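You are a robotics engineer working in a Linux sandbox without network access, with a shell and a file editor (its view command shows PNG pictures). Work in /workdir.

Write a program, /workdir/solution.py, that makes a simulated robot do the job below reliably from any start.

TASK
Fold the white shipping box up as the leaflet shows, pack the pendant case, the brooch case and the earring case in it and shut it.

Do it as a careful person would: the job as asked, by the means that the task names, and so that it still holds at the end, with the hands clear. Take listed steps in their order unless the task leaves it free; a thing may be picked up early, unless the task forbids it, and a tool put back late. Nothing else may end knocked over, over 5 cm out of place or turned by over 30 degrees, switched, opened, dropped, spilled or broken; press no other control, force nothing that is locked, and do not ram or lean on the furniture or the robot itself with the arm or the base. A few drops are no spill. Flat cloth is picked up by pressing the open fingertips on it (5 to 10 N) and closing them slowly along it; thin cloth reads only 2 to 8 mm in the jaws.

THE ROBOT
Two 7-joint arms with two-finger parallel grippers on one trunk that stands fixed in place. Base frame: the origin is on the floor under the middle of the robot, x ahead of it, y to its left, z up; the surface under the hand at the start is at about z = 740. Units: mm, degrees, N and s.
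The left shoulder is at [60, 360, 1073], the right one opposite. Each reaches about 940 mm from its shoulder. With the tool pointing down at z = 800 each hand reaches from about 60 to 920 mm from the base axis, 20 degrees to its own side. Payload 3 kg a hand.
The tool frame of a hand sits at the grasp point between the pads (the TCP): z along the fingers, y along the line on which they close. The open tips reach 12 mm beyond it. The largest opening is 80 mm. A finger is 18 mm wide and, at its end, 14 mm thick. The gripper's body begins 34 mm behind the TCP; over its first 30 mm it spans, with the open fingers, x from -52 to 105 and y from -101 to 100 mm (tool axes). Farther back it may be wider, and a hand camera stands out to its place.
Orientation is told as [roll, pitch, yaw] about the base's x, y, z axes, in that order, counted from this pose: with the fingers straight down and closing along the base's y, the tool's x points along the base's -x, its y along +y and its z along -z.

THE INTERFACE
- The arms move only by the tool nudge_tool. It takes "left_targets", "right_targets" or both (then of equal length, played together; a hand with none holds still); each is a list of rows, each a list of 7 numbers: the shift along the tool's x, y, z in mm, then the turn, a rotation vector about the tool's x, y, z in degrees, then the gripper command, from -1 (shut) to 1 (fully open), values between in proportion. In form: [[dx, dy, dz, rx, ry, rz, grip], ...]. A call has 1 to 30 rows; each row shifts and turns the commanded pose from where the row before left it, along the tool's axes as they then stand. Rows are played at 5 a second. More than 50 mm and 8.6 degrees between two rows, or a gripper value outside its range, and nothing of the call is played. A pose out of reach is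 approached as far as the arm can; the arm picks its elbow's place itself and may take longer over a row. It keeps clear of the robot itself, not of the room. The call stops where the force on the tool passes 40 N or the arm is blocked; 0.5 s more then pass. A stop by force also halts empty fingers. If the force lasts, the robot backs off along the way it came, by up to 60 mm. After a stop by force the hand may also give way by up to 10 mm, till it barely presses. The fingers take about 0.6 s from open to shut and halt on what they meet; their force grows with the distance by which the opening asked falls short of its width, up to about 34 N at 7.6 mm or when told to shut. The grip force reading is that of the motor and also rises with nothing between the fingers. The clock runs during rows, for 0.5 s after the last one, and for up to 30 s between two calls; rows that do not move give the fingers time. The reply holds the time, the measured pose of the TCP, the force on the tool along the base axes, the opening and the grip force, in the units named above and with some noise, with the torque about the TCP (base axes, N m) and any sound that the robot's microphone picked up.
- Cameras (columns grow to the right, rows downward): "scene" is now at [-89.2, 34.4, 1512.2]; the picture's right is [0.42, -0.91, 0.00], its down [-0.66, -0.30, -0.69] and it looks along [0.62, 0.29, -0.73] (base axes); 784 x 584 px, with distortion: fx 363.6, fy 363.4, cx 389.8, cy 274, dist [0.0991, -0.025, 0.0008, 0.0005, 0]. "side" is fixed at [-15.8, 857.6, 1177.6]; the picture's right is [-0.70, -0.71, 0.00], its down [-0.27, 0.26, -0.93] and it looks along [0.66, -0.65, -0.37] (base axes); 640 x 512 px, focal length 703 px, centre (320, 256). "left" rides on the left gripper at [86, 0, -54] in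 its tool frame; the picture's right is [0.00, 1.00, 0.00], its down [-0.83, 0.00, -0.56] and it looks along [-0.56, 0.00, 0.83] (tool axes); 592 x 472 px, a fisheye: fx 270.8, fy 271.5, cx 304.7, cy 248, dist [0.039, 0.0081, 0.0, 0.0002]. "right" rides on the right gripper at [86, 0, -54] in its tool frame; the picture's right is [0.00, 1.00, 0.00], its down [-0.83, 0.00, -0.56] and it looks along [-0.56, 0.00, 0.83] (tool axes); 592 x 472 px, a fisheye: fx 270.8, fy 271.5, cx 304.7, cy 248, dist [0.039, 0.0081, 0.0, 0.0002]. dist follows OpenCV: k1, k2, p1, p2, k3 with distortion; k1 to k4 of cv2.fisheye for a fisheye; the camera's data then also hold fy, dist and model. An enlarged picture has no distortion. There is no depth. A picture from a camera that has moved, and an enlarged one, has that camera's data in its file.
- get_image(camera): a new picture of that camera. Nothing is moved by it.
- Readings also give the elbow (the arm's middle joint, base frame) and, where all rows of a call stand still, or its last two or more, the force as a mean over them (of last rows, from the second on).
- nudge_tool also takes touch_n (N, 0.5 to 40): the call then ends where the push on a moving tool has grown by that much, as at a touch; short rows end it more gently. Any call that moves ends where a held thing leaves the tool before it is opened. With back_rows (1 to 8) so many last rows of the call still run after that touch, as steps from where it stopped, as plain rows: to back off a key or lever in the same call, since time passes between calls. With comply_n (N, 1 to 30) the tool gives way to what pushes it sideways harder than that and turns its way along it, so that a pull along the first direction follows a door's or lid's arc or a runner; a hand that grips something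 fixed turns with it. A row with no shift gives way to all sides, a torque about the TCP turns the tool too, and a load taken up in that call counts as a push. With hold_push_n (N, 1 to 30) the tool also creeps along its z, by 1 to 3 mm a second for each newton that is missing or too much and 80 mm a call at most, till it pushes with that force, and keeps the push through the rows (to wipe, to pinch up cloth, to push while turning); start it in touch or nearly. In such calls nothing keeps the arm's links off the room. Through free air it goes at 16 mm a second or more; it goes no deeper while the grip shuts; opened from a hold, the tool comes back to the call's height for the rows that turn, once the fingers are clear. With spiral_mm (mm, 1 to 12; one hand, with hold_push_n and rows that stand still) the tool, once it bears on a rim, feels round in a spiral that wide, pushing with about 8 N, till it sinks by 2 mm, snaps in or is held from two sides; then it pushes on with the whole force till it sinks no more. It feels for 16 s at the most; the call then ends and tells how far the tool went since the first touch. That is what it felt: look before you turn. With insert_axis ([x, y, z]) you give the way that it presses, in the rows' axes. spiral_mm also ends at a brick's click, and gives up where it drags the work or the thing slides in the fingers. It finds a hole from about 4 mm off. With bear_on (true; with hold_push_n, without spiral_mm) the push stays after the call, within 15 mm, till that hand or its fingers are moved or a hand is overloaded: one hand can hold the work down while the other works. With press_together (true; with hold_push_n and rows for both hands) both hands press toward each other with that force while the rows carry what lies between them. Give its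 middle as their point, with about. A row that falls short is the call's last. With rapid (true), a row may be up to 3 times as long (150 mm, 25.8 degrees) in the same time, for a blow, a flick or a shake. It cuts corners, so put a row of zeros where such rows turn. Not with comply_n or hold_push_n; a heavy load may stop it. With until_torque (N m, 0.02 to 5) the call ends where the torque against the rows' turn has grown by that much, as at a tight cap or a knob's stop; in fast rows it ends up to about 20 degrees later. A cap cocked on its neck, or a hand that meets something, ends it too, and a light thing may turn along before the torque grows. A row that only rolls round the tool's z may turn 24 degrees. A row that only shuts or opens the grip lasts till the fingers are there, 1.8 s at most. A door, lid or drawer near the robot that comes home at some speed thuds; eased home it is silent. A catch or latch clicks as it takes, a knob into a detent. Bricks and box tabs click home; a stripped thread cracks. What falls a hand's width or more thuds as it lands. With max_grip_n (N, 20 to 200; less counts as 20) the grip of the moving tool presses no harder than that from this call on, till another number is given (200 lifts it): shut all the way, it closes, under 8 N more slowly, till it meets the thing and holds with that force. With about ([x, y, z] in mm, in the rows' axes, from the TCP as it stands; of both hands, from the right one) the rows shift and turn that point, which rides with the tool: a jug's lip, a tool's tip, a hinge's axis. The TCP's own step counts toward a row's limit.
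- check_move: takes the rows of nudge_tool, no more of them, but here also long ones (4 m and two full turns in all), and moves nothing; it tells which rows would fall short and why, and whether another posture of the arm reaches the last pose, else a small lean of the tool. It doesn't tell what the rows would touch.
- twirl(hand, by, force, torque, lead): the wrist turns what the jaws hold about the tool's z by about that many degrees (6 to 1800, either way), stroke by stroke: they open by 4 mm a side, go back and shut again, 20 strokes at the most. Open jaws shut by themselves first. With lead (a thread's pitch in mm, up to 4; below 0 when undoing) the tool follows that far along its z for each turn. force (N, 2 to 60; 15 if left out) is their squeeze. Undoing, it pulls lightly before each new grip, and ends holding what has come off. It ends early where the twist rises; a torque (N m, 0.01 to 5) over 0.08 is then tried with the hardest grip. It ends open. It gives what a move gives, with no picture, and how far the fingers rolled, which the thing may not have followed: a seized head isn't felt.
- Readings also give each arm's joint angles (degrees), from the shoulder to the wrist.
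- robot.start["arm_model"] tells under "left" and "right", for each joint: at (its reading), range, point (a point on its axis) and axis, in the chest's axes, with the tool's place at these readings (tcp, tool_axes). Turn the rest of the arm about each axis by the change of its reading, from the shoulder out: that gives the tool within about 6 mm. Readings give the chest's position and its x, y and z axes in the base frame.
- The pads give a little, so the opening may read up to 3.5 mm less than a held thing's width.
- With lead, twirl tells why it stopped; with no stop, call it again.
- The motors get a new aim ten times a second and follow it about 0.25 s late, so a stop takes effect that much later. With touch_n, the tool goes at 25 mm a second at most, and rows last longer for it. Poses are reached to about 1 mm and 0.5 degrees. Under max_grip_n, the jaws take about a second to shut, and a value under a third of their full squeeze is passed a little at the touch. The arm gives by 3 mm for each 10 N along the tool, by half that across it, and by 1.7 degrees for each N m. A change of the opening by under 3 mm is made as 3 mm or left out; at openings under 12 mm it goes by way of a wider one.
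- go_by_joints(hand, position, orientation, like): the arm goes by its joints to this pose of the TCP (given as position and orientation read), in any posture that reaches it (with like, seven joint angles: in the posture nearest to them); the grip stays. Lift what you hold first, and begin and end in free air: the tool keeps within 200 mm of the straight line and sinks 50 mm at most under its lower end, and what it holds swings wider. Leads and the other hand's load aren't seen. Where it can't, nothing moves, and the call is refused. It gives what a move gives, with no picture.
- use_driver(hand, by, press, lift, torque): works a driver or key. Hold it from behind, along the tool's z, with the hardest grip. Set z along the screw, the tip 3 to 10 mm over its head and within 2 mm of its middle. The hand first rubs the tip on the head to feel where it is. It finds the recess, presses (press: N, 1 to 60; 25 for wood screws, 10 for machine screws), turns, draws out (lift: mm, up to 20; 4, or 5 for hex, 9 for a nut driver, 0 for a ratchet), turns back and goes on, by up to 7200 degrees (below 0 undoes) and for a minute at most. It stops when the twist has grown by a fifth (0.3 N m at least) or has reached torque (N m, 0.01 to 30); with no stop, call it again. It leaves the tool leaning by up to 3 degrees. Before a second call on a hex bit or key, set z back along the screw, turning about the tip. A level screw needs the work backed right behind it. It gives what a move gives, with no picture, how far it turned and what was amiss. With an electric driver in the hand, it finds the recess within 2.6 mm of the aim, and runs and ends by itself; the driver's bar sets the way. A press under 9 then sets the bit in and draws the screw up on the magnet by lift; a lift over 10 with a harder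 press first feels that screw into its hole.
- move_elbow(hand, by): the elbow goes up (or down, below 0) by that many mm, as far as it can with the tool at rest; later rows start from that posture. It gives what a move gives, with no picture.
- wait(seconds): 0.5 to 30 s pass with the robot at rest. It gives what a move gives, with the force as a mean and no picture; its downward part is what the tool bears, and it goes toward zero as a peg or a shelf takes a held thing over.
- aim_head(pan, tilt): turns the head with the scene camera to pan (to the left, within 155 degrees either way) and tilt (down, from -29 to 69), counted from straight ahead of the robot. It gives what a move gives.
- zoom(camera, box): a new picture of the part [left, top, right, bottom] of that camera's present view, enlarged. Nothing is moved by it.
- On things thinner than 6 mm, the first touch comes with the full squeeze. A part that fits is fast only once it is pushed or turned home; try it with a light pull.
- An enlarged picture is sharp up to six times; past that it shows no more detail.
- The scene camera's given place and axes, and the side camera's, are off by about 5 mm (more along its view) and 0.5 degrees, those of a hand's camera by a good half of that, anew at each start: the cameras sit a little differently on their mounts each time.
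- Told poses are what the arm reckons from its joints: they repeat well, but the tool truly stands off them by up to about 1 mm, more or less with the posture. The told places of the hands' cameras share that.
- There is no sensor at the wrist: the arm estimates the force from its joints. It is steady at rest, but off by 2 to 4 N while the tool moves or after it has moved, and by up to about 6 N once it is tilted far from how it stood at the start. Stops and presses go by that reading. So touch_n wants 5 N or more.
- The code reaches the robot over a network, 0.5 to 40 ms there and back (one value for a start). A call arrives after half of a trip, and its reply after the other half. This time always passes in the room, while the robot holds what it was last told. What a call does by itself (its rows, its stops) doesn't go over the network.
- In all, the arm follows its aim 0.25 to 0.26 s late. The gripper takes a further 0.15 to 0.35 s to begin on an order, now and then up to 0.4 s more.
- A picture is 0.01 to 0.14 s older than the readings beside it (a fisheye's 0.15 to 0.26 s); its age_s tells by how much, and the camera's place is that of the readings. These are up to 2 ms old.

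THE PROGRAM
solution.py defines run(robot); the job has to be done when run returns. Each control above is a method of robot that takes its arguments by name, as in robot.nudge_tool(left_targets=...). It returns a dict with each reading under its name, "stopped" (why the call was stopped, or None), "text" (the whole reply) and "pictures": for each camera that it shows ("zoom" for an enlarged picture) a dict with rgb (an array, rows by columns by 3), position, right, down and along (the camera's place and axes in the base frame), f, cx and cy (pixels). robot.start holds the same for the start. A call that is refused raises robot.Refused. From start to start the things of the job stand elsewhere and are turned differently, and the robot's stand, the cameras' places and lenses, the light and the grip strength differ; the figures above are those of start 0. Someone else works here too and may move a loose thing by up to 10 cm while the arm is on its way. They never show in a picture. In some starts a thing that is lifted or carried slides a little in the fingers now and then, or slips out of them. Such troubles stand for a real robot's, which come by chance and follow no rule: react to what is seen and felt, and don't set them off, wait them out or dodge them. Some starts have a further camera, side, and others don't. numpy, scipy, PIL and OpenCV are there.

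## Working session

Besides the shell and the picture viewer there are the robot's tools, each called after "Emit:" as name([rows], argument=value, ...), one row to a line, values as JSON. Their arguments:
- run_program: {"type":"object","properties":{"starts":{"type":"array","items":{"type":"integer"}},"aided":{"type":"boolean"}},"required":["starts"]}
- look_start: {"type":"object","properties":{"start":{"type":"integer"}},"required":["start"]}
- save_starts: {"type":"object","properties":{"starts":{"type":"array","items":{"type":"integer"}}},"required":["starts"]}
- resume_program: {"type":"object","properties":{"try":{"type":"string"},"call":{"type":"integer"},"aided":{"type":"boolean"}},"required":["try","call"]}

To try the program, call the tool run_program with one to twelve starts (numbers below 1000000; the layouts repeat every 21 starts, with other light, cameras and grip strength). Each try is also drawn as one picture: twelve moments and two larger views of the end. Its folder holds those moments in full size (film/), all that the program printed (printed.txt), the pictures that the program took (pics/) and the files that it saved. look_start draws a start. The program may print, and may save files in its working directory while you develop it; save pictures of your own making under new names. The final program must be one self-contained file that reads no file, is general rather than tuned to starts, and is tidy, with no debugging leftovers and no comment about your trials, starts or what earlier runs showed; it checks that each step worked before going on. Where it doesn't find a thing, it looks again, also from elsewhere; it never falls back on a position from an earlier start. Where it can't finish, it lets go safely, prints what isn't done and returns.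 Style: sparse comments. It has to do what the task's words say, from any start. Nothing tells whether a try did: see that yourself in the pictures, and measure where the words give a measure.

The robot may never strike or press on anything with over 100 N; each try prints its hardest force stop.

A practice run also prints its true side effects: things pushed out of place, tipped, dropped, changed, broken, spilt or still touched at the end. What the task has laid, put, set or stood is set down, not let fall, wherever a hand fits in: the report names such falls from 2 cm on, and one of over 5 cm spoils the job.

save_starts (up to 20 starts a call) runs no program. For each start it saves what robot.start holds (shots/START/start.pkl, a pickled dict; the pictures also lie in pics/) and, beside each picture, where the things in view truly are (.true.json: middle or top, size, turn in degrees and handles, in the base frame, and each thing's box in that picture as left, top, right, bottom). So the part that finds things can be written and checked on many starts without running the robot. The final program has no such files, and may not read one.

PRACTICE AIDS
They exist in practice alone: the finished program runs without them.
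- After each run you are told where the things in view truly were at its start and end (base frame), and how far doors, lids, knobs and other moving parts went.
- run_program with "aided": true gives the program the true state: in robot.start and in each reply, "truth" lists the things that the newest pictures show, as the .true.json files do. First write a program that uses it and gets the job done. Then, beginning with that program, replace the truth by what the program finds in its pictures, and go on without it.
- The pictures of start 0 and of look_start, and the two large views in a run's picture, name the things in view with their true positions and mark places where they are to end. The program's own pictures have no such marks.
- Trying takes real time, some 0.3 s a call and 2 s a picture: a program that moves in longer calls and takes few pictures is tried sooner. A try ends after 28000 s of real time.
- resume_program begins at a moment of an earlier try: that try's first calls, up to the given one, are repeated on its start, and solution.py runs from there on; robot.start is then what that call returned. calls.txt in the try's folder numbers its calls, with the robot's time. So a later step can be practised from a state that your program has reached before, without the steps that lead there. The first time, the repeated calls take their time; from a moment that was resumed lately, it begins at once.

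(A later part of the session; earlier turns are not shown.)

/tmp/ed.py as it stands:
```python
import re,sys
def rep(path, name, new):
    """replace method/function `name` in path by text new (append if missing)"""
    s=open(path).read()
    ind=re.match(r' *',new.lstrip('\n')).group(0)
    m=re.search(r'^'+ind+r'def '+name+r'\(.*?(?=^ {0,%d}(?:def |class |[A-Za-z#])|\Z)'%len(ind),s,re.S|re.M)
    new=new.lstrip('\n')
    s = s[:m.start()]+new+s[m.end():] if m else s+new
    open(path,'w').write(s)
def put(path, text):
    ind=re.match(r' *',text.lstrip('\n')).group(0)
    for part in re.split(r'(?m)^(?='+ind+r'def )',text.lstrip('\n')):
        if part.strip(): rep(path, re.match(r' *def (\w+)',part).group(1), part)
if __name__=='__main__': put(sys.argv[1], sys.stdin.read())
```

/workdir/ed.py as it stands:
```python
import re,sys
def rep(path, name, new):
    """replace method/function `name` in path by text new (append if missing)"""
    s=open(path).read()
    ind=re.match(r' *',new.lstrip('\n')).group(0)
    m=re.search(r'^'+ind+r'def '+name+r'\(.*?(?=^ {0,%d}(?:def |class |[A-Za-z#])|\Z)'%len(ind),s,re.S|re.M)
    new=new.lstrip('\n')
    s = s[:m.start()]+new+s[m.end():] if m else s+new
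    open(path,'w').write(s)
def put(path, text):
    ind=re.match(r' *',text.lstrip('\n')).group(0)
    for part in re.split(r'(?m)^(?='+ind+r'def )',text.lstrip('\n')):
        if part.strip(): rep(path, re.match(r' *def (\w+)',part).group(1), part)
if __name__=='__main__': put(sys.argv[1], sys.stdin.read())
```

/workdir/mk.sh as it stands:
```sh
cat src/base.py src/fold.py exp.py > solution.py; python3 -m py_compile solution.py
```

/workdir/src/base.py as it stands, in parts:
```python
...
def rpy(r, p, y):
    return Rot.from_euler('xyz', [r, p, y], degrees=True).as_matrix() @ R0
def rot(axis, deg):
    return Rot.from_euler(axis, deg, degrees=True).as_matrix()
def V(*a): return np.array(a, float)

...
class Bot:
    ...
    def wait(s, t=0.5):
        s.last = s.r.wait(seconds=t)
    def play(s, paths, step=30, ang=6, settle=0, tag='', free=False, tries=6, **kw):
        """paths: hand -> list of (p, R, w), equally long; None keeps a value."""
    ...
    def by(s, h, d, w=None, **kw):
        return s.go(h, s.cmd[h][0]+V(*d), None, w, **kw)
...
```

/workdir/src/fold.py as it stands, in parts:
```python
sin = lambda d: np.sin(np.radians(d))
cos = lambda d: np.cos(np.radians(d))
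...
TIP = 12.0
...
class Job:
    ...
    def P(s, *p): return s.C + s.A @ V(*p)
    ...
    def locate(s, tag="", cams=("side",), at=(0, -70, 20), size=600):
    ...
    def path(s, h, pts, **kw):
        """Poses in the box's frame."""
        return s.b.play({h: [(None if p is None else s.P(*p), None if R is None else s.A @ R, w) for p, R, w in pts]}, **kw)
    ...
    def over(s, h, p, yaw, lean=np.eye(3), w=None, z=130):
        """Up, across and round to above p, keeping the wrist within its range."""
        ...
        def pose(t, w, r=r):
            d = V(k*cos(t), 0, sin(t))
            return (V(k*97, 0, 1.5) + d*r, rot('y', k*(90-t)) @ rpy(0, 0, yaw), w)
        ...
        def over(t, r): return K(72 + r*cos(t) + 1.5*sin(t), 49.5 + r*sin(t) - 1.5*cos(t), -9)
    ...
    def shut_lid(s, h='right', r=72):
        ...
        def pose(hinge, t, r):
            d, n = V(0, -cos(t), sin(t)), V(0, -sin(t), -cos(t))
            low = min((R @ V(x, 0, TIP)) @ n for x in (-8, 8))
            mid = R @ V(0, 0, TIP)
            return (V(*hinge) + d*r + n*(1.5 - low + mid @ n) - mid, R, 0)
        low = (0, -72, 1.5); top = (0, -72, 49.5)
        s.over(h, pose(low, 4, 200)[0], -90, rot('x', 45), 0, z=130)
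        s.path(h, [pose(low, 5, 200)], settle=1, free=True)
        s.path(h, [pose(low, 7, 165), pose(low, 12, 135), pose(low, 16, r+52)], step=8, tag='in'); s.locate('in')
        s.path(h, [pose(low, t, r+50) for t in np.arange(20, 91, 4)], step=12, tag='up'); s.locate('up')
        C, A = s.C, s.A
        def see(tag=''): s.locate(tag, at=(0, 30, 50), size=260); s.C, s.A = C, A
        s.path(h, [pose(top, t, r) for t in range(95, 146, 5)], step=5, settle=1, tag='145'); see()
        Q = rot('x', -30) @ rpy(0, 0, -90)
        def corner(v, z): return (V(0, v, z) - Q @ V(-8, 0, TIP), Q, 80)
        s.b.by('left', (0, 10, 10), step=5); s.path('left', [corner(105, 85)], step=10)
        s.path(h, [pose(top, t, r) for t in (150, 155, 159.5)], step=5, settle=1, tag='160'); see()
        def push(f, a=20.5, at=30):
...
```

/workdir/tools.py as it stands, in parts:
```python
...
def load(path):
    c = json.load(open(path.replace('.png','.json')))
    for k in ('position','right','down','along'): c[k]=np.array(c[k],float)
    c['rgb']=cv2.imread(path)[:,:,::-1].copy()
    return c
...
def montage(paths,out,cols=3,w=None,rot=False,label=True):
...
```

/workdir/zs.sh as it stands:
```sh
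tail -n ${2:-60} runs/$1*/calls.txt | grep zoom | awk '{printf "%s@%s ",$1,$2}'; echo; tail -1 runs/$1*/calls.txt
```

Emit:
resume_program(try="runs/048_start0", call=360, aided=true)

```text
start 0: the program crashed; ended at 718 s after 54 calls; force stops 1, the hardest at 42 N; side effects: order box front is still touched; order box lid is still touched; order box right dust is still touched; order box left dust is still touched; picture: runs/053_start0/film.png
truly, at the start (base frame, mm): white shipping box middle [670.0, 120.0, 741.0], turned -180.0 degrees; pendant case middle [551.0, 537.0, 756.0], turned 163.0 degrees; white shipping box inside top [670.0, 118.0, 743.0], turned -180.0 degrees; brooch case middle [533.0, 454.0, 756.0], turned 168.0 degrees; earring case middle [516.0, 373.0, 756.0], turned 173.0 degrees; white shipping box right back ear middle [550.0, 25.0, 741.0], turned to 0.0 degrees (shut 90.0, open 0.0); white shipping box right lid wing middle [560.0, -69.0, 741.0], turned to 0.0 degrees (shut 90.0, open 0.0); order board middle [533.0, 454.0, 743.0], turned 168.0 degrees; white shipping box right side middle [549.0, 120.0, 741.0], turned to 0.0 degrees (shut 90.0, open 0.0); white shipping box back wall middle [670.0, 24.0, 741.0], turned to -0.0 degrees (shut 90.0, open 0.0); white shipping box lid middle [670.0, -66.0, 741.0], turned to 0.0 degrees (shut 90.0, open 0.0); white shipping box lid flap middle [670.0, -152.0, 741.0], turned to 0.0 degrees (shut 90.0, open 0.0); white shipping box right front ear middle [549.0, 217.0, 741.0], turned to -0.0 degrees (shut 90.0, open 0.0); white shipping box left lid wing middle [780.0, -69.0, 741.0], turned to 0.0 degrees (shut 90.0, open 0.0); white shipping box left back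 ear middle [790.0, 25.0, 741.0], turned to 0.0 degrees (shut 90.0, open 0.0); white shipping box front wall middle [670.0, 216.0, 741.0], turned to -0.0 degrees (shut 90.0, open 0.0)
truly, at the end (base frame, mm): white shipping box middle [505.0, 168.0, 757.0], turned -179.0 degrees; pendant case middle [551.0, 537.0, 756.0], turned 163.0 degrees; white shipping box inside top [505.0, 167.0, 759.0], turned -179.0 degrees; brooch case middle [533.0, 454.0, 756.0], turned 168.0 degrees; earring case middle [516.0, 373.0, 756.0], turned 173.0 degrees; white shipping box lid middle [507.0, 143.0, 875.0], turned to 19.4 degrees (shut 90.0, open 0.0); white shipping box back wall middle [507.0, 103.0, 795.0], turned to 91.0 degrees (shut 90.0, open 0.0); white shipping box right back ear middle [436.0, 111.0, 794.0], turned to 102.8 degrees (shut 90.0, open 0.0); white shipping box left back ear middle [577.0, 113.0, 792.0], turned to 103.5 degrees (shut 90.0, open 0.0); white shipping box right side middle [409.0, 171.0, 782.0], turned to 89.3 degrees (shut 90.0, open 0.0); white shipping box inner wall middle [504.0, 236.0, 770.0], turned to 96.7 degrees (shut 90.0, open 0.0); white shipping box wall top middle [504.0, 244.0, 792.0], turned to 82.4 degrees (shut 90.0, open 0.0); white shipping box front wall middle [504.0, 243.0, 767.0], turned to 90.5 degrees (shut 90.0, open 0.0); white shipping box left lid wing middle [596.0, 161.0, 867.0], turned to 98.3 degrees (shut 90.0, open 0.0); white shipping box right lid wing middle [413.0, 158.0, 869.0], turned to 85.5 degrees (shut 90.0, open 0.0); white shipping box left side middle [602.0, 175.0, 780.0], turned to 90.2 degrees (shut 90.0, open 0.0)
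truly, parts that move: white shipping box right back ear turns from 90 (shut) to 0 (open) degrees: 0 at the start, 0 to 103 on the way, 102.8 at the end; white shipping box right lid wing turns from 90 (shut) to 0 (open) degrees: 0 at the start, 0 to 157.2 on the way, 85.5 at the end; white shipping box right side turns from 90 (shut) to 0 (open) degrees: 0 at the start, 0 to 89.6 on the way, 89.3 at the end; white shipping box back wall turns from 90 (shut) to 0 (open) degrees: -0 at the start, -0 to 91 on the way, 91 at the end; white shipping box lid turns from 90 (shut) to 0 (open) degrees: 0 at the start, -0.4 to 19.4 on the way, 19.4 at the end; white shipping box lid flap turns from 90 (shut) to 0 (open) degrees: 0 at the start, 0 to 109.2 on the way, 63.6 at the end; white shipping box right front ear turns from 90 (shut) to 0 (open) degrees: -0 at the start, -0 to -0 on the way, -0 at the end; white shipping box left lid wing turns from 90 (shut) to 0 (open) degrees: 0 at the start, 0 to 160.9 on the way, 98.3 at the end
.6] e[0.3 0.4 0.5] 0.1 F[3.9 1.  4.1] w0.0 
   # over (495.0, 70.0, 755.0, 0.0, 11) llw=161
   # free (495.0, 70.0, 755.0, 0.0, 11) llw=96
   elbow right [182.9, -406.1, 1372.1] [179.0, -377.9, 1377.0]
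661.2 up r p[ 496.6 -197.   781.3] e[ 1.6 -0.9  0.7] 0.2 F[-0.4 -4.8 -1.3] w0.0 
   # up (495.0, 70.0, 755.0, 0.0, 11) lf=87
664.1 over r p[ 496.4 -185.2  780.2] e[ 1.4 -0.4  1.2] 0.2 F[-0.2 -4.1  1.9] w0.0 
   # over (495.0, 70.0, 755.0, 0.0, 11) lf=109
   # free (495.0, 70.0, 755.0, 0.0, 11) lf=64
   elbow right [186.0, -371.9, 1374.1] [186.0, -371.1, 1373.8]
   elbow right [171.0, -357.9, 1380.1] [171.9, -358.0, 1380.0]
   # unheld (494.0, 72.0, 741.0, 0.0, 0) bw=12
   elbow left [209.0, 361.1, 1363.8] [209.0, 361.1, 1363.8]
690.8 rim l p[494.2 144.6 805.7] e[ 0.2 -0.3  5.9] 0.2 F[-2.9  0.3 19.9] w79.4 
   # rim (494.0, 72.0, 742.0, 0.0, 0) fw=90
   elbow right [171.9, -358.0, 1380.0] [171.9, -358.0, 1380.0]
   elbow right [198.9, -373.1, 1367.8] [198.9, -373.1, 1367.8]
703.6 in r p[ 494.4 -129.8  776.1] e[ 0.4  0.2 -0.5] 0.4 F[-0.3 -0.5 -0.7] w0.0 
   # in (497.0, 102.0, 741.0, 0.0, 0) iw=97 wt=82
708.1 up r p[497.   10.5 871.4] e[-0.   0.5 -0.8] 0.4 F[ 0.2 -1.5 -0.1] w0.0 
   # up (499.0, 161.0, 757.0, 0.0, 13) bw=42 l=2 rbe=86
715.9 145 r p[506.7 121.1 858.5] e[  7.7 -16.7  16.3] 1.1 F[ 0.3 -2.4  2.3] w9.8 stopped in row 4 (right hand): the force on the tool passed its limit at 42 N (the reading
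Traceback (most recent call last):
  File "solution.py", line 471, in run
    j.shut_lid()
    ~~~~~~~~~~^^
  File "solution.py", line 396, in shut_lid
    s.path(h, [pose(top, t, r) for t in range(95, 146, 5)], step=5, settle=1, tag='145'); see()
    ~~~~~~^^^^^^^^^^^^^^^^^^^^^^^^^^^^^^^^^^^^^^^^^^^^^^^^^^^^^^^^^^^^^^^^^^^^^^^^^^^^^^
  File "solution.py", line 157, in path
    return s.b.play({h: [(None if p is None else s.P(*p), None if R is None else s.A @ R, w) for p, R, w in pts]}, **kw)
           ~~~~~~~~^^^^^^^^^^^^^^^^^^^^^^^^^^^^^^^^^^^^^^^^^^^^^^^^^^^^^^^^^^^^^^^^^^^^^^^^^^^^^^^^^^^^^^^^^^^^^^^^^^^^^
  File "solution.py", line 94, in play
    if s.strict and (why or 'out of reach' in s.last['text']): raise RuntimeError('fault')
                                                               ^^^^^^^^^^^^^^^^^^^^^^^^^^^
RuntimeError: fault
```

```bash
cd /workdir; sh zs.sh 053 14; python3 - <<'EOF'
s=open('src/fold.py').read()
s=s.replace("[pose(low, 7, 165), pose(low, 12, 135), pose(low, 16, r+52)]","[pose(low, 7, 170), pose(low, 12, 160)]")
s=s.replace("[pose(low, t, r+50) for t in np.arange(20, 91, 4)]","[pose(low, t, np.interp(t, (50, 88), (160, r+50))) for t in np.arange(16, 89, 4)]")
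open('src/fold.py','w').write(s)
EOF
cat > exp.py <<'EOF'
def run(robot):
    j = Job(robot); b = j.b
    j.C = V(494, 72, 740.6)
    b.cmd['left'][0][2] -= 5.9; b.press['left'] = list(b.cmd['left'])
    j.shut_lid()
EOF
sh mk.sh
```

```text
402@690.8 409@703.6 411@708.2 
414 717.7 s nudge_tool
```

Emit:
resume_program(try="runs/053_start0", call=402, aided=true)

```text
start 0: the program ran to its end; ended at 771 s after 41 calls; force stops 0; side effects: order box lid is still touched; picture: runs/054_start0/film.png
truly, at the start (base frame, mm): white shipping box middle [670.0, 120.0, 741.0], turned -180.0 degrees; pendant case middle [551.0, 537.0, 756.0], turned 163.0 degrees; white shipping box inside top [670.0, 118.0, 743.0], turned -180.0 degrees; brooch case middle [533.0, 454.0, 756.0], turned 168.0 degrees; earring case middle [516.0, 373.0, 756.0], turned 173.0 degrees; white shipping box right back ear middle [550.0, 25.0, 741.0], turned to 0.0 degrees (shut 90.0, open 0.0); white shipping box right lid wing middle [560.0, -69.0, 741.0], turned to 0.0 degrees (shut 90.0, open 0.0); order board middle [533.0, 454.0, 743.0], turned 168.0 degrees; white shipping box right side middle [549.0, 120.0, 741.0], turned to 0.0 degrees (shut 90.0, open 0.0); white shipping box back wall middle [670.0, 24.0, 741.0], turned to -0.0 degrees (shut 90.0, open 0.0); white shipping box lid middle [670.0, -66.0, 741.0], turned to 0.0 degrees (shut 90.0, open 0.0); white shipping box lid flap middle [670.0, -152.0, 741.0], turned to 0.0 degrees (shut 90.0, open 0.0); white shipping box right front ear middle [549.0, 217.0, 741.0], turned to -0.0 degrees (shut 90.0, open 0.0); white shipping box left lid wing middle [780.0, -69.0, 741.0], turned to 0.0 degrees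 (shut 90.0, open 0.0); white shipping box left back ear middle [790.0, 25.0, 741.0], turned to 0.0 degrees (shut 90.0, open 0.0); white shipping box front wall middle [670.0, 216.0, 741.0], turned to -0.0 degrees (shut 90.0, open 0.0)
truly, at the end (base frame, mm): white shipping box middle [496.0, 122.0, 741.0], turned 180.0 degrees; pendant case middle [551.0, 537.0, 756.0], turned 163.0 degrees; white shipping box inside top [496.0, 121.0, 743.0], turned 180.0 degrees; brooch case middle [533.0, 454.0, 756.0], turned 168.0 degrees; earring case middle [516.0, 373.0, 756.0], turned 173.0 degrees; white shipping box wall top middle [496.0, 191.0, 790.0], turned to 83.1 degrees (shut 90.0, open 0.0); white shipping box lid flap middle [496.0, 105.0, 912.0], turned to 26.6 degrees (shut 90.0, open 0.0); white shipping box lid middle [496.0, 58.0, 842.0], turned to 57.7 degrees (shut 90.0, open 0.0); white shipping box inner wall middle [496.0, 187.0, 767.0], turned to 95.9 degrees (shut 90.0, open 0.0); white shipping box front wall middle [496.0, 194.0, 766.0], turned to 89.4 degrees (shut 90.0, open 0.0); white shipping box right front ear middle [429.0, 191.0, 766.0], turned to 89.6 degrees (shut 90.0, open 0.0); white shipping box right lid wing middle [405.0, 75.0, 836.0], turned to 93.7 degrees (shut 90.0, open 0.0); white shipping box left lid wing middle [586.0, 75.0, 836.0], turned to 96.0 degrees (shut 90.0, open 0.0); white shipping box back wall middle [496.0, 39.0, 762.0], turned to 60.0 degrees (shut 90.0, open 0.0); white shipping box right side middle [399.0, 122.0, 766.0], turned to 89.3 degrees (shut 90.0, open 0.0); white shipping box right back ear middle [426.0, 53.0, 766.0], turned to 87.3 degrees (shut 90.0, open 0.0)
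truly, parts that move: white shipping box right back ear turns from 90 (shut) to 0 (open) degrees: 0 at the start, 0 to 90.1 on the way, 87.3 at the end; white shipping box right lid wing turns from 90 (shut) to 0 (open) degrees: 0 at the start, 0 to 157.2 on the way, 93.7 at the end; white shipping box right side turns from 90 (shut) to 0 (open) degrees: 0 at the start, 0 to 89.6 on the way, 89.3 at the end; white shipping box back wall turns from 90 (shut) to 0 (open) degrees: -0 at the start, -0 to 90.6 on the way, 60 at the end; white shipping box lid turns from 90 (shut) to 0 (open) degrees: 0 at the start, 0 to 87.7 on the way, 57.7 at the end; white shipping box lid flap turns from 90 (shut) to 0 (open) degrees: 0 at the start, 0 to 109.2 on the way, 26.6 at the end; white shipping box right front ear turns from 90 (shut) to 0 (open) degrees: -0 at the start, -0 to 89.6 on the way, 89.6 at the end; white shipping box left lid wing turns from 90 (shut) to 0 (open) degrees: 0 at the start, 0 to 160.9 on the way, 96 at the end
   elbow right [172.2, -358.1, 1380.0] [172.2, -358.1, 1380.0]
   elbow right [197.1, -372.0, 1369.1] [197.1, -372.0, 1369.1]
702.7 in r p[ 494.1 -167.3  776.5] e[ 0.1 -0.6  0.7] 0.0 F[-1.4 -3.   0.3] w0.0 
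   # in (495.0, 72.0, 741.0, 0.0, 0) bw=18 fw=90 iw=98 lbe=90 lf=64 llw=96 ls=90 rlw=94 rs=90 wt=81
707.1 up r p[493.9 -20.1 872.5] e[-1.1 -0.   0.3] 0.1 F[ 0.  -2.3  1.1] w0.0 
   # up (495.0, 72.0, 743.0, 0.0, 1) bw=84 l=6 rbe=89
712.5 145 r p[494.2  47.7 842.5] e[-0.8 -1.1  0.2] 0.2 F[-0.9 -3.1  2.2] w0.0 
   #  (495.0, 72.0, 744.0, 0.0, 2) bw=91 fw=90 l=54 rbe=90
717.1 160 r p[494.3  57.4 829.3] e[-0.7  0.1  1. ] 0.1 F[-0.3  0.8  4.5] w0.0 
   #  (495.0, 80.0, 741.0, 0.0, 0) fw=90 l=65
721.4 push l p[495.4 142.  813.2] e[ 0.4  0.2 -0.1] 0.2 F[-1.   2.2  1.1] w79.6 
   #  (496.0, 61.0, 741.0, 0.0, 0) l=72 lf=83
722.8 both l p[495.3 143.5 809.2] e[0.3 0.1 0.3] 0.2 F[0.5 0.6 1.3] w79.5 
722.8 both r p[494.2  58.3 826.7] e[-0.8  0.1  0.5] 0.1 F[-0.5 -0.5  2.6] w0.0 
   #  (496.0, 59.0, 741.0, 0.0, 0) l=74 lf=77
723.9 both l p[495.5 143.9 807.6] e[0.5 0.3 0.1] 0.2 F[0.4 1.5 0.1] w79.5 
723.9 both r p[494.6  59.3 824.7] e[-0.4  0.2  0.6] 0.1 F[-0.6 -1.   3.4] w0.0 
   #  (496.0, 59.0, 741.0, 0.0, 0) l=75 lf=74
725.1 both l p[495.2 144.  806.8] e[0.2 0.1 0.1] 0.2 F[-0.2  0.8  0.9] w79.5 
725.1 both r p[494.6  60.5 822. ] e[-0.4  0.5  0.5] 0.1 F[0.7 0.3 1.9] w0.0 
   #  (496.0, 59.0, 741.0, 0.0, 0) l=78 lf=69
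   #  (496.0, 59.0, 741.0, 0.0, 0) lf=64
730.0 t172 r p[494.7  62.3 815.4] e[-0.3  0.3  0.6] 0.1 F[-0.4  0.6  3.8] w0.0 
   #  (496.0, 60.0, 741.0, 0.0, 0) l=82 lf=55
731.8 t178 r p[494.9  62.9 811.3] e[-0.1 -0.3  3.3] 0.0 F[-2.5 -2.5 10. ] w0.0 
   #  (496.0, 60.0, 741.0, 0.0, 0) l=86 lf=35
733.3 t182 r p[494.6  63.1 808.7] e[-0.4 -0.6  5.3] 0.1 F[-3.4 -3.4 15.5] w0.0 
   #  (496.0, 60.0, 741.0, 0.0, 0) l=87 lf=13
734.9 t186 r p[494.5  63.1 808.1] e[-0.5 -0.8  9.4] 0.3 F[-5.7 -5.  28.1] w0.0 
   #  (496.0, 60.0, 741.0, 0.0, 0) iw=97 lf=9 wt=82
740.7 off r p[494.6  63.9 888.9] e[-0.4 -0.   0.3] 0.2 F[ 0.4  0.9 -0.6] w0.0 
   #  (496.0, 122.0, 741.0, 0.0, 0) bw=60 iw=96 l=58 lf=27 rbe=87 wt=83
   # end (496.0, 122.0, 741.0, 0.0, 0) rfe=90
```

```bash
cd /workdir
python3 ed.py src/fold.py <<'EOF'
    def shut_lid(s, h='right', r=72.7, u=-20):
        def pose(hinge, t, r, lean, w):
            R = rot('x', lean) @ rpy(0, 0, 0)
            d, n = V(0, -cos(t), sin(t)), V(0, -sin(t), -cos(t))
            inner, outer = R @ V(0, w/2, TIP), R @ V(0, w/2+13.5, TIP)
            return (V(u, *hinge) + d*r + n*(1.5 - min(0, (outer-inner) @ n)) - inner, R, w)
        low = (-72, 1.5); top = (-72, 49.5)
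        def rise(t): return pose(low, t, np.interp(t, (50, 88), (172, r+50)), np.interp(t, (12, 40), (33, 50)), np.interp(t, (55, 88), (0, 80)))
        def fall(t):
            back = np.degrees(np.arccos(np.clip((-r*cos(t) - 1.5*sin(t) + 1.5)/80, 0, 1)))
            return pose(top, t, r, min(back, np.interp(t, (110, 159), (50, 30))), 80)
        p, R, _ = pose(low, 9.5, 205, 33, 0)
        s.over(h, p, 0, rot('x', 33), 0, z=130)
        s.path(h, [(p, R, 0)], settle=1, free=True)
        s.path(h, [pose(low, 10.5, 185, 33, 0), rise(13)], step=6, tag='in'); s.locate('in')
        s.path(h, [rise(t) for t in np.arange(16, 89, 4)], step=12, tag='up'); s.locate('up')
        C, A = s.C, s.A
        def see(tag=''): s.locate(tag, at=(0, 30, 50), size=260); s.C, s.A = C, A
        s.path(h, [fall(t) for t in range(95, 146, 5)], step=5, settle=1, tag='145'); see()
        Q = rot('x', -38) @ rpy(0, 0, -90)
        def corner(v, z): return (V(0, v, z) - Q @ V(-8, 0, TIP), Q, 80)
        s.b.by('left', (0, 0, 10), step=5); s.path('left', [corner(105, 85)], step=10)
        s.path(h, [fall(t) for t in (150, 155, 159.5)], step=5, settle=1, tag='160'); see()
        def push(f, a=20.5, at=30):
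            return corner(-72 + 133*cos(a) + at*cos(a-f) - 1.5*sin(a-f), 49.5 + 133*sin(a) + at*sin(a-f) + 1.5*cos(a-f))
        s.path('left', [push(50)] + [push(f) for f in range(55, 106, 5)], step=4, settle=1, tag='push'); see()
        for a, at in ((18.5, 29), (16.5, 25), (14, 19)):
            s.b.play({k: [(s.P(*p), s.A @ Rk, w)] for k, (p, Rk, w) in (('left', push(103, a, at)), (h, fall(180-a)))}, step=2, settle=1, tag='both'); see()
        s.path('left', [corner(75, 66), corner(110, 90)], step=5); see()
        for t in (172, 178, 182, 186):
            s.path(h, [fall(t)], step=2, settle=2, tag=f't{t}'); see()
        s.b.wait(3)
        s.b.by(h, (0, -2, 4), step=2); s.b.by(h, (0, -20, 60), step=5, tag='off'); see()
        s.b.wait(30)
        s.locate('end', ('side', 'scene'), (0, 0, 40), 330)
EOF
sh mk.sh
```

```text
(no output)
```

Emit:
resume_program(try="runs/053_start0", call=402, aided=true)

```text
start 0: the program ran to its end; ended at 770 s after 41 calls; force stops 0; side effects: none; picture: runs/055_start0/film.png
truly, at the start (base frame, mm): white shipping box middle [670.0, 120.0, 741.0], turned -180.0 degrees; pendant case middle [551.0, 537.0, 756.0], turned 163.0 degrees; white shipping box inside top [670.0, 118.0, 743.0], turned -180.0 degrees; brooch case middle [533.0, 454.0, 756.0], turned 168.0 degrees; earring case middle [516.0, 373.0, 756.0], turned 173.0 degrees; white shipping box right back ear middle [550.0, 25.0, 741.0], turned to 0.0 degrees (shut 90.0, open 0.0); white shipping box right lid wing middle [560.0, -69.0, 741.0], turned to 0.0 degrees (shut 90.0, open 0.0); order board middle [533.0, 454.0, 743.0], turned 168.0 degrees; white shipping box right side middle [549.0, 120.0, 741.0], turned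 to 0.0 degrees (shut 90.0, open 0.0); white shipping box back wall middle [670.0, 24.0, 741.0], turned to -0.0 degrees (shut 90.0, open 0.0); white shipping box lid middle [670.0, -66.0, 741.0], turned to 0.0 degrees (shut 90.0, open 0.0); white shipping box lid flap middle [670.0, -152.0, 741.0], turned to 0.0 degrees (shut 90.0, open 0.0); white shipping box right front ear middle [549.0, 217.0, 741.0], turned to -0.0 degrees (shut 90.0, open 0.0); white shipping box left lid wing middle [780.0, -69.0, 741.0], turned to 0.0 degrees (shut 90.0, open 0.0); white shipping box left back ear middle [790.0, 25.0, 741.0], turned to 0.0 degrees (shut 90.0, open 0.0); white shipping box front wall middle [670.0, 216.0, 741.0], turned to -0.0 degrees (shut 90.0, open 0.0)
truly, at the end (base frame, mm): white shipping box middle [496.0, 78.0, 741.0], turned 180.0 degrees; pendant case middle [551.0, 537.0, 756.0], turned 163.0 degrees; brooch case middle [533.0, 454.0, 756.0], turned 168.0 degrees; earring case middle [516.0, 373.0, 756.0], turned 173.0 degrees; white shipping box wall top middle [496.0, 146.0, 790.0], turned to 82.2 degrees (shut 90.0, open 0.0); white shipping box back wall middle [496.0, 5.0, 766.0], turned to 87.6 degrees (shut 90.0, open 0.0); white shipping box lid middle [496.0, 71.0, 786.0], turned to 95.3 degrees (shut 90.0, open 0.0); white shipping box front wall middle [496.0, 150.0, 766.0], turned to 89.5 degrees (shut 90.0, open 0.0); white shipping box inner wall middle [496.0, 142.0, 767.0], turned to 96.9 degrees (shut 90.0, open 0.0); white shipping box right back ear middle [426.0, 9.0, 766.0], turned to 89.4 degrees (shut 90.0, open 0.0); white shipping box lid flap middle [496.0, 138.0, 763.0], turned to 84.4 degrees (shut 90.0, open 0.0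); white shipping box right front ear middle [429.0, 146.0, 766.0], turned to 89.6 degrees (shut 90.0, open 0.0); white shipping box right lid wing middle [405.0, 73.0, 768.0], turned to 93.3 degrees (shut 90.0, open 0.0); white shipping box right side middle [400.0, 78.0, 766.0], turned to 89.7 degrees (shut 90.0, open 0.0); white shipping box left lid wing middle [586.0, 73.0, 768.0], turned to 95.4 degrees (shut 90.0, open 0.0); white shipping box left side middle [593.0, 78.0, 766.0], turned to 90.2 degrees (shut 90.0, open 0.0)
truly, parts that move: white shipping box right back ear turns from 90 (shut) to 0 (open) degrees: 0 at the start, 0 to 90 on the way, 89.4 at the end; white shipping box right lid wing turns from 90 (shut) to 0 (open) degrees: 0 at the start, 0 to 93.9 on the way, 93.3 at the end; white shipping box right side turns from 90 (shut) to 0 (open) degrees: 0 at the start, 0 to 89.7 on the way, 89.7 at the end; white shipping box back wall turns from 90 (shut) to 0 (open) degrees: -0 at the start, -0 to 90.5 on the way, 87.6 at the end; white shipping box lid turns from 90 (shut) to 0 (open) degrees: 0 at the start, -0.1 to 95.3 on the way, 95.3 at the end; white shipping box lid flap turns from 90 (shut) to 0 (open) degrees: 0 at the start, 0 to 102.1 on the way, 84.4 at the end; white shipping box right front ear turns from 90 (shut) to 0 (open) degrees: -0 at the start, -0 to 90.9 on the way, 89.6 at the end; white shipping box left lid wing turns from 90 (shut) to 0 (open) degrees: 0 at the start, 0 to 96.1 on the way, 95.4 at the end
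   elbow right [172.2, -358.1, 1380.0] [172.2, -358.1, 1380.0]
   elbow right [172.9, -358.0, 1379.8] [172.9, -358.0, 1379.8]
698.9 in r p[ 475.4 -181.8  781.9] e[ 1.4 -5.   2.2] 0.3 F[ -1.3 -14.2   4.1] w0.0 
   # in (496.0, 77.0, 741.0, 0.0, 0) fw=91 iw=98 lbe=90 lf=68 llw=96 ls=90 rbe=83 rlw=94 rs=90 wt=81
704.7 up r p[475.1 -44.7 841.4] e[-0.9 -0.  -0. ] 0.2 F[0.6 0.  1.2] w79.5 
   # up (496.0, 78.0, 741.0, 0.0, 0) bw=83 l=8 lf=58 rbe=89
710.0 145 r p[475.5  24.5 819.5] e[-0.5 -0.7  0. ] 0.3 F[-0.3 -0.7  3.8] w79.8 
   #  (496.0, 78.0, 741.0, 0.0, 0) bw=90 l=54 rbe=90 rfe=91
714.0 160 r p[475.9  32.9 807.6] e[-0.1 -0.   0.3] 0.1 F[-1.6 -0.4  2.8] w79.8 
   #  (496.0, 80.0, 741.0, 0.0, 0) fw=89 l=68 wt=82
718.4 push l p[496.1 149.7 811.5] e[0.1 1.  0. ] 0.2 F[ 1.6  4.3 -0.1] w79.6 
   #  (497.0, 77.0, 741.0, 0.0, 0) l=70 lf=102
719.5 both l p[496.  150.3 808.2] e[-0.   0.2  0.1] 0.1 F[0.9 2.5 2.3] w79.6 
719.5 both r p[476.   32.8 806.3] e[ 0.  -0.9  0.6] 0.3 F[-0.5 -2.6  4.2] w79.8 
   #  (496.0, 77.0, 741.0, 0.0, 0) l=71
720.5 both l p[496.  150.7 807.4] e[-0.   0.4 -0.1] 0.2 F[0.5 1.3 2.8] w79.6 
720.5 both r p[476.   33.4 804.9] e[ 0.  -0.9  0.7] 0.2 F[-1.6 -2.3  4.5] w79.9 
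   #  (496.0, 77.0, 741.0, 0.0, 0) l=73 lf=101
721.6 both l p[496.  151.1 807.6] e[-0.   0.5 -0.3] 0.2 F[0.3 2.1 2.2] w79.6 
721.6 both r p[475.8  34.1 802.7] e[-0.2 -0.9  0.6] 0.2 F[-0.3 -3.3  4.3] w79.8 
   #  (496.0, 77.0, 741.0, 0.0, 0) bw=90 l=76 lf=99
   #  (496.0, 79.0, 741.0, 0.0, 0) bw=88 l=78 lf=95
726.3 t172 r p[475.9  35.8 797. ] e[-0.1 -0.6  0.3] 0.3 F[0.  2.1 4.8] w79.8 
   #  (496.0, 80.0, 741.0, 0.0, 0) bw=87 l=85 lbe=89 lf=92
728.1 t178 r p[475.8  37.  790.4] e[-0.2 -0.1  0.2] 0.1 F[-1.8  1.6  2.9] w79.8 
   #  (496.0, 80.0, 741.0, 0.0, 0) l=91 lf=89
729.6 t182 r p[475.7  37.2 785.2] e[-0.3  0.1 -0.1] 0.3 F[-0.8  1.5  3.9] w79.8 
   #  (496.0, 80.0, 741.0, 0.0, 0) bw=88 l=94 lf=86
731.2 t186 r p[476.  37. 783.] e[0.  0.1 3.1] 0.6 F[-2.2  1.  10.6] w80.0 
   #  (496.0, 80.0, 741.0, 0.0, 0) l=95 lf=84
739.0 off r p[475.2  14.8 843.3] e[-0.8 -0.1 -0.6] 0.2 F[-1.1  2.2 -1.2] w79.6 
   #  (496.0, 78.0, 741.0, 0.0, 0) 
   # end (496.0, 78.0, 741.0, 0.0, 0) rfe=90
```

```bash
cd /workdir
cp src/fold.py src/fold_v1.py; python3 -c "
from tools import *
import json
montage([f'shots/{i}/pics/000_scene.png' for i in range(20)],'v/a.png',5,380,label=False)
for i in range(21):
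    t=json.load(open(f'shots/{i}/pics/000_scene.true.json'))
    t=t if isinstance(t,list) else t.get('things',t)
    d={x['name']:x for x in t}
    b=d.get('white shipping box')
    import pickle; s=pickle.load(open(f'shots/{i}/start.pkl','rb'))
    print(i,b and (b['centre'],b['size'],b['yaw']),[ (d[k]['centre'][:2],d[k]['size']) [0] for k in ('pendant case','brooch case','earring case') if k in d], s['left_position'],s['right_position'],s['chest position'],len(s['pictures']))
print(s.keys()); print(s['arm_model']['left'])
"
```

```text
0 ([670.0, 120.0, 741.0], [193.0, 143.0, 3.0], -180.0) [[551.0, 537.0], [533.0, 454.0], [516.0, 373.0]] [436.5, 442.2, 1035.2] [544.9, -6.6, 1024.9] [-0.1, -0.0, 1073.0] 4
1 ([670.0, 120.0, 741.0], [193.0, 143.0, 3.0], -180.0) [[622.0, 509.0], [682.0, 449.0], [742.0, 391.0]] [431.7, 367.6, 1066.7] [599.8, 27.5, 1039.7] [0.0, 0.0, 1073.1] 4
2 ([620.0, 120.0, 741.0], [193.0, 143.0, 3.0], -180.0) [[561.0, 415.0], [637.0, 452.0], [712.0, 489.0]] [439.9, 439.7, 999.7] [484.2, 37.3, 1038.5] [0.0, -0.0, 1073.0] 4
3 ([670.0, 120.0, 741.0], [193.0, 143.0, 3.0], -180.0) [[506.0, 445.0], [590.0, 432.0], [672.0, 420.0]] [375.1, 481.9, 1027.9] [516.0, -24.6, 1073.9] [-0.2, 0.1, 1073.1] 4
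4 ([620.0, 120.0, 741.0], [193.0, 143.0, 3.0], -180.0) [[630.0, 396.0], [563.0, 448.0], [497.0, 498.0]] [396.9, 392.3, 983.5] [408.1, 34.8, 1053.6] [-0.0, -0.1, 1073.0] 4
5 ([670.0, 120.0, 741.0], [193.0, 143.0, 3.0], -180.0) [[596.0, 363.0], [610.0, 447.0], [624.0, 529.0]] [431.1, 515.2, 994.0] [484.5, 24.4, 1013.5] [0.0, 0.0, 1073.1] 4
6 ([670.0, 120.0, 741.0], [193.0, 143.0, 3.0], -180.0) [[628.0, 403.0], [712.0, 417.0], [794.0, 431.0]] [485.1, 403.3, 1073.5] [563.1, 34.9, 1078.2] [0.1, 0.0, 1073.1] 4
7 ([670.0, 120.0, 741.0], [193.0, 143.0, 3.0], -180.0) [[589.0, 466.0], [673.0, 451.0], [754.0, 437.0]] [412.7, 425.9, 1079.4] [643.5, 12.9, 1078.8] [-0.1, -0.1, 1073.0] 4
8 ([670.0, 120.0, 741.0], [193.0, 143.0, 3.0], -180.0) [[597.0, 485.0], [675.0, 453.0], [753.0, 422.0]] [396.1, 399.1, 995.2] [532.4, 20.1, 1061.5] [-0.1, 0.1, 1073.0] 4
9 ([620.0, 120.0, 741.0], [193.0, 143.0, 3.0], -180.0) [[505.0, 385.0], [585.0, 412.0], [664.0, 439.0]] [442.8, 388.6, 1025.8] [600.3, 34.9, 1053.8] [0.1, 0.1, 1073.2] 4
10 ([620.0, 120.0, 741.0], [193.0, 143.0, 3.0], -180.0) [[500.0, 424.0], [585.0, 423.0], [668.0, 423.0]] [442.7, 505.2, 979.9] [539.7, 17.8, 1067.4] [-0.1, 0.2, 1073.0] 4
11 ([670.0, 120.0, 741.0], [193.0, 143.0, 3.0], -180.0) [[618.0, 384.0], [671.0, 450.0], [723.0, 515.0]] [371.5, 458.5, 1062.2] [484.1, 38.8, 1028.4] [-0.1, 0.3, 1073.1] 4
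12 ([670.0, 120.0, 741.0], [193.0, 143.0, 3.0], -180.0) [[724.0, 416.0], [641.0, 438.0], [561.0, 459.0]] [349.2, 383.0, 1065.8] [483.1, 44.7, 1039.0] [0.2, 0.1, 1073.0] 4
13 ([620.0, 120.0, 741.0], [193.0, 143.0, 3.0], -180.0) [[761.0, 405.0], [682.0, 436.0], [605.0, 466.0]] [461.4, 427.5, 994.5] [409.1, -39.2, 1067.8] [-0.1, -0.2, 1073.0] 4
14 ([620.0, 120.0, 741.0], [193.0, 143.0, 3.0], -180.0) [[508.0, 386.0], [583.0, 426.0], [656.0, 466.0]] [451.4, 491.5, 977.9] [522.3, 2.6, 1017.5] [-0.1, 0.1, 1072.9] 4
15 ([670.0, 120.0, 741.0], [193.0, 143.0, 3.0], -180.0) [[588.0, 494.0], [518.0, 446.0], [449.0, 399.0]] [458.6, 491.6, 1064.8] [481.0, 66.2, 1017.4] [-0.1, -0.2, 1073.0] 4
16 ([670.0, 120.0, 741.0], [193.0, 143.0, 3.0], -180.0) [[685.0, 406.0], [603.0, 384.0], [523.0, 362.0]] [396.9, 433.8, 1052.6] [597.4, 1.0, 997.9] [0.0, 0.1, 1073.1] 4
17 ([670.0, 120.0, 741.0], [193.0, 143.0, 3.0], -180.0) [[621.0, 415.0], [698.0, 451.0], [773.0, 486.0]] [459.1, 473.7, 978.2] [587.0, -5.1, 1010.7] [0.1, 0.2, 1073.0] 4
18 ([670.0, 120.0, 741.0], [193.0, 143.0, 3.0], -180.0) [[634.0, 399.0], [715.0, 425.0], [794.0, 451.0]] [431.8, 492.4, 976.9] [597.8, 23.2, 1069.9] [0.1, 0.0, 1073.0] 4
19 ([670.0, 120.0, 741.0], [193.0, 143.0, 3.0], -180.0) [[677.0, 381.0], [593.0, 370.0], [510.0, 360.0]] [412.9, 331.5, 1003.9] [673.1, 18.4, 986.5] [-0.1, -0.0, 1072.9] 4
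20 ([620.0, 120.0, 741.0], [193.0, 143.0, 3.0], -180.0) [[589.0, 495.0], [537.0, 428.0], [486.0, 362.0]] [413.8, 529.3, 993.1] [654.4, -2.7, 1017.0] [-0.1, -0.0, 1073.1] 4
dict_keys(['stopped', 'text', 't', 'left_position', 'left_orientation', 'left_contact_force', 'left_wrist_torque', 'left_grip_width', 'left_grip_force', 'left_joint angles', 'left_elbow', 'right_position', 'right_orientation', 'right_contact_force', 'right_wrist_torque', 'right_grip_width', 'right_grip_force', 'right_joint angles', 'right_elbow', 'chest position', 'chest axes', 'head pan, tilt', 'pictures', 'arm_model'])
{'at': [-27.54, -20.87, 2.0, 153.17, 0.98, 47.68, -26.29], 'range': [[-164.0, 164.0], [-99.0, 99.0], [-164.0, 164.0], [6.0, 174.0], [-164.0, 164.0], [-33.0, 179.0], [-209.0, 119.0]], 'point': [[60.0, 360.0, 0.0], [60.0, 360.0, 0.0], [-39.8, 308.0, 295.3], [29.8, 341.0, 324.6], [334.8, 490.3, 127.1], [334.8, 490.3, 127.1], [413.7, 529.3, 20.2]], 'axis': [[0.0, 0.0, -1.0], [-0.4624, 0.8867, 0.0], [0.3158, 0.1647, -0.9344], [-0.4331, 0.9013, 0.0125], [-0.6628, -0.3278, 0.6732], [-0.4435, 0.8963, -0.0002], [-0.0003, 0.0001, 1.0]], 'slides': [False, False, False, False, False, False, False], 'tcp': [413.7, 529.3, -79.8], 'tool_axes': [[-1.0, -0.0007, -0.0003], [-0.0007, 1.0, -0.0001], [0.0003, -0.0001, -1.0]]}
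```

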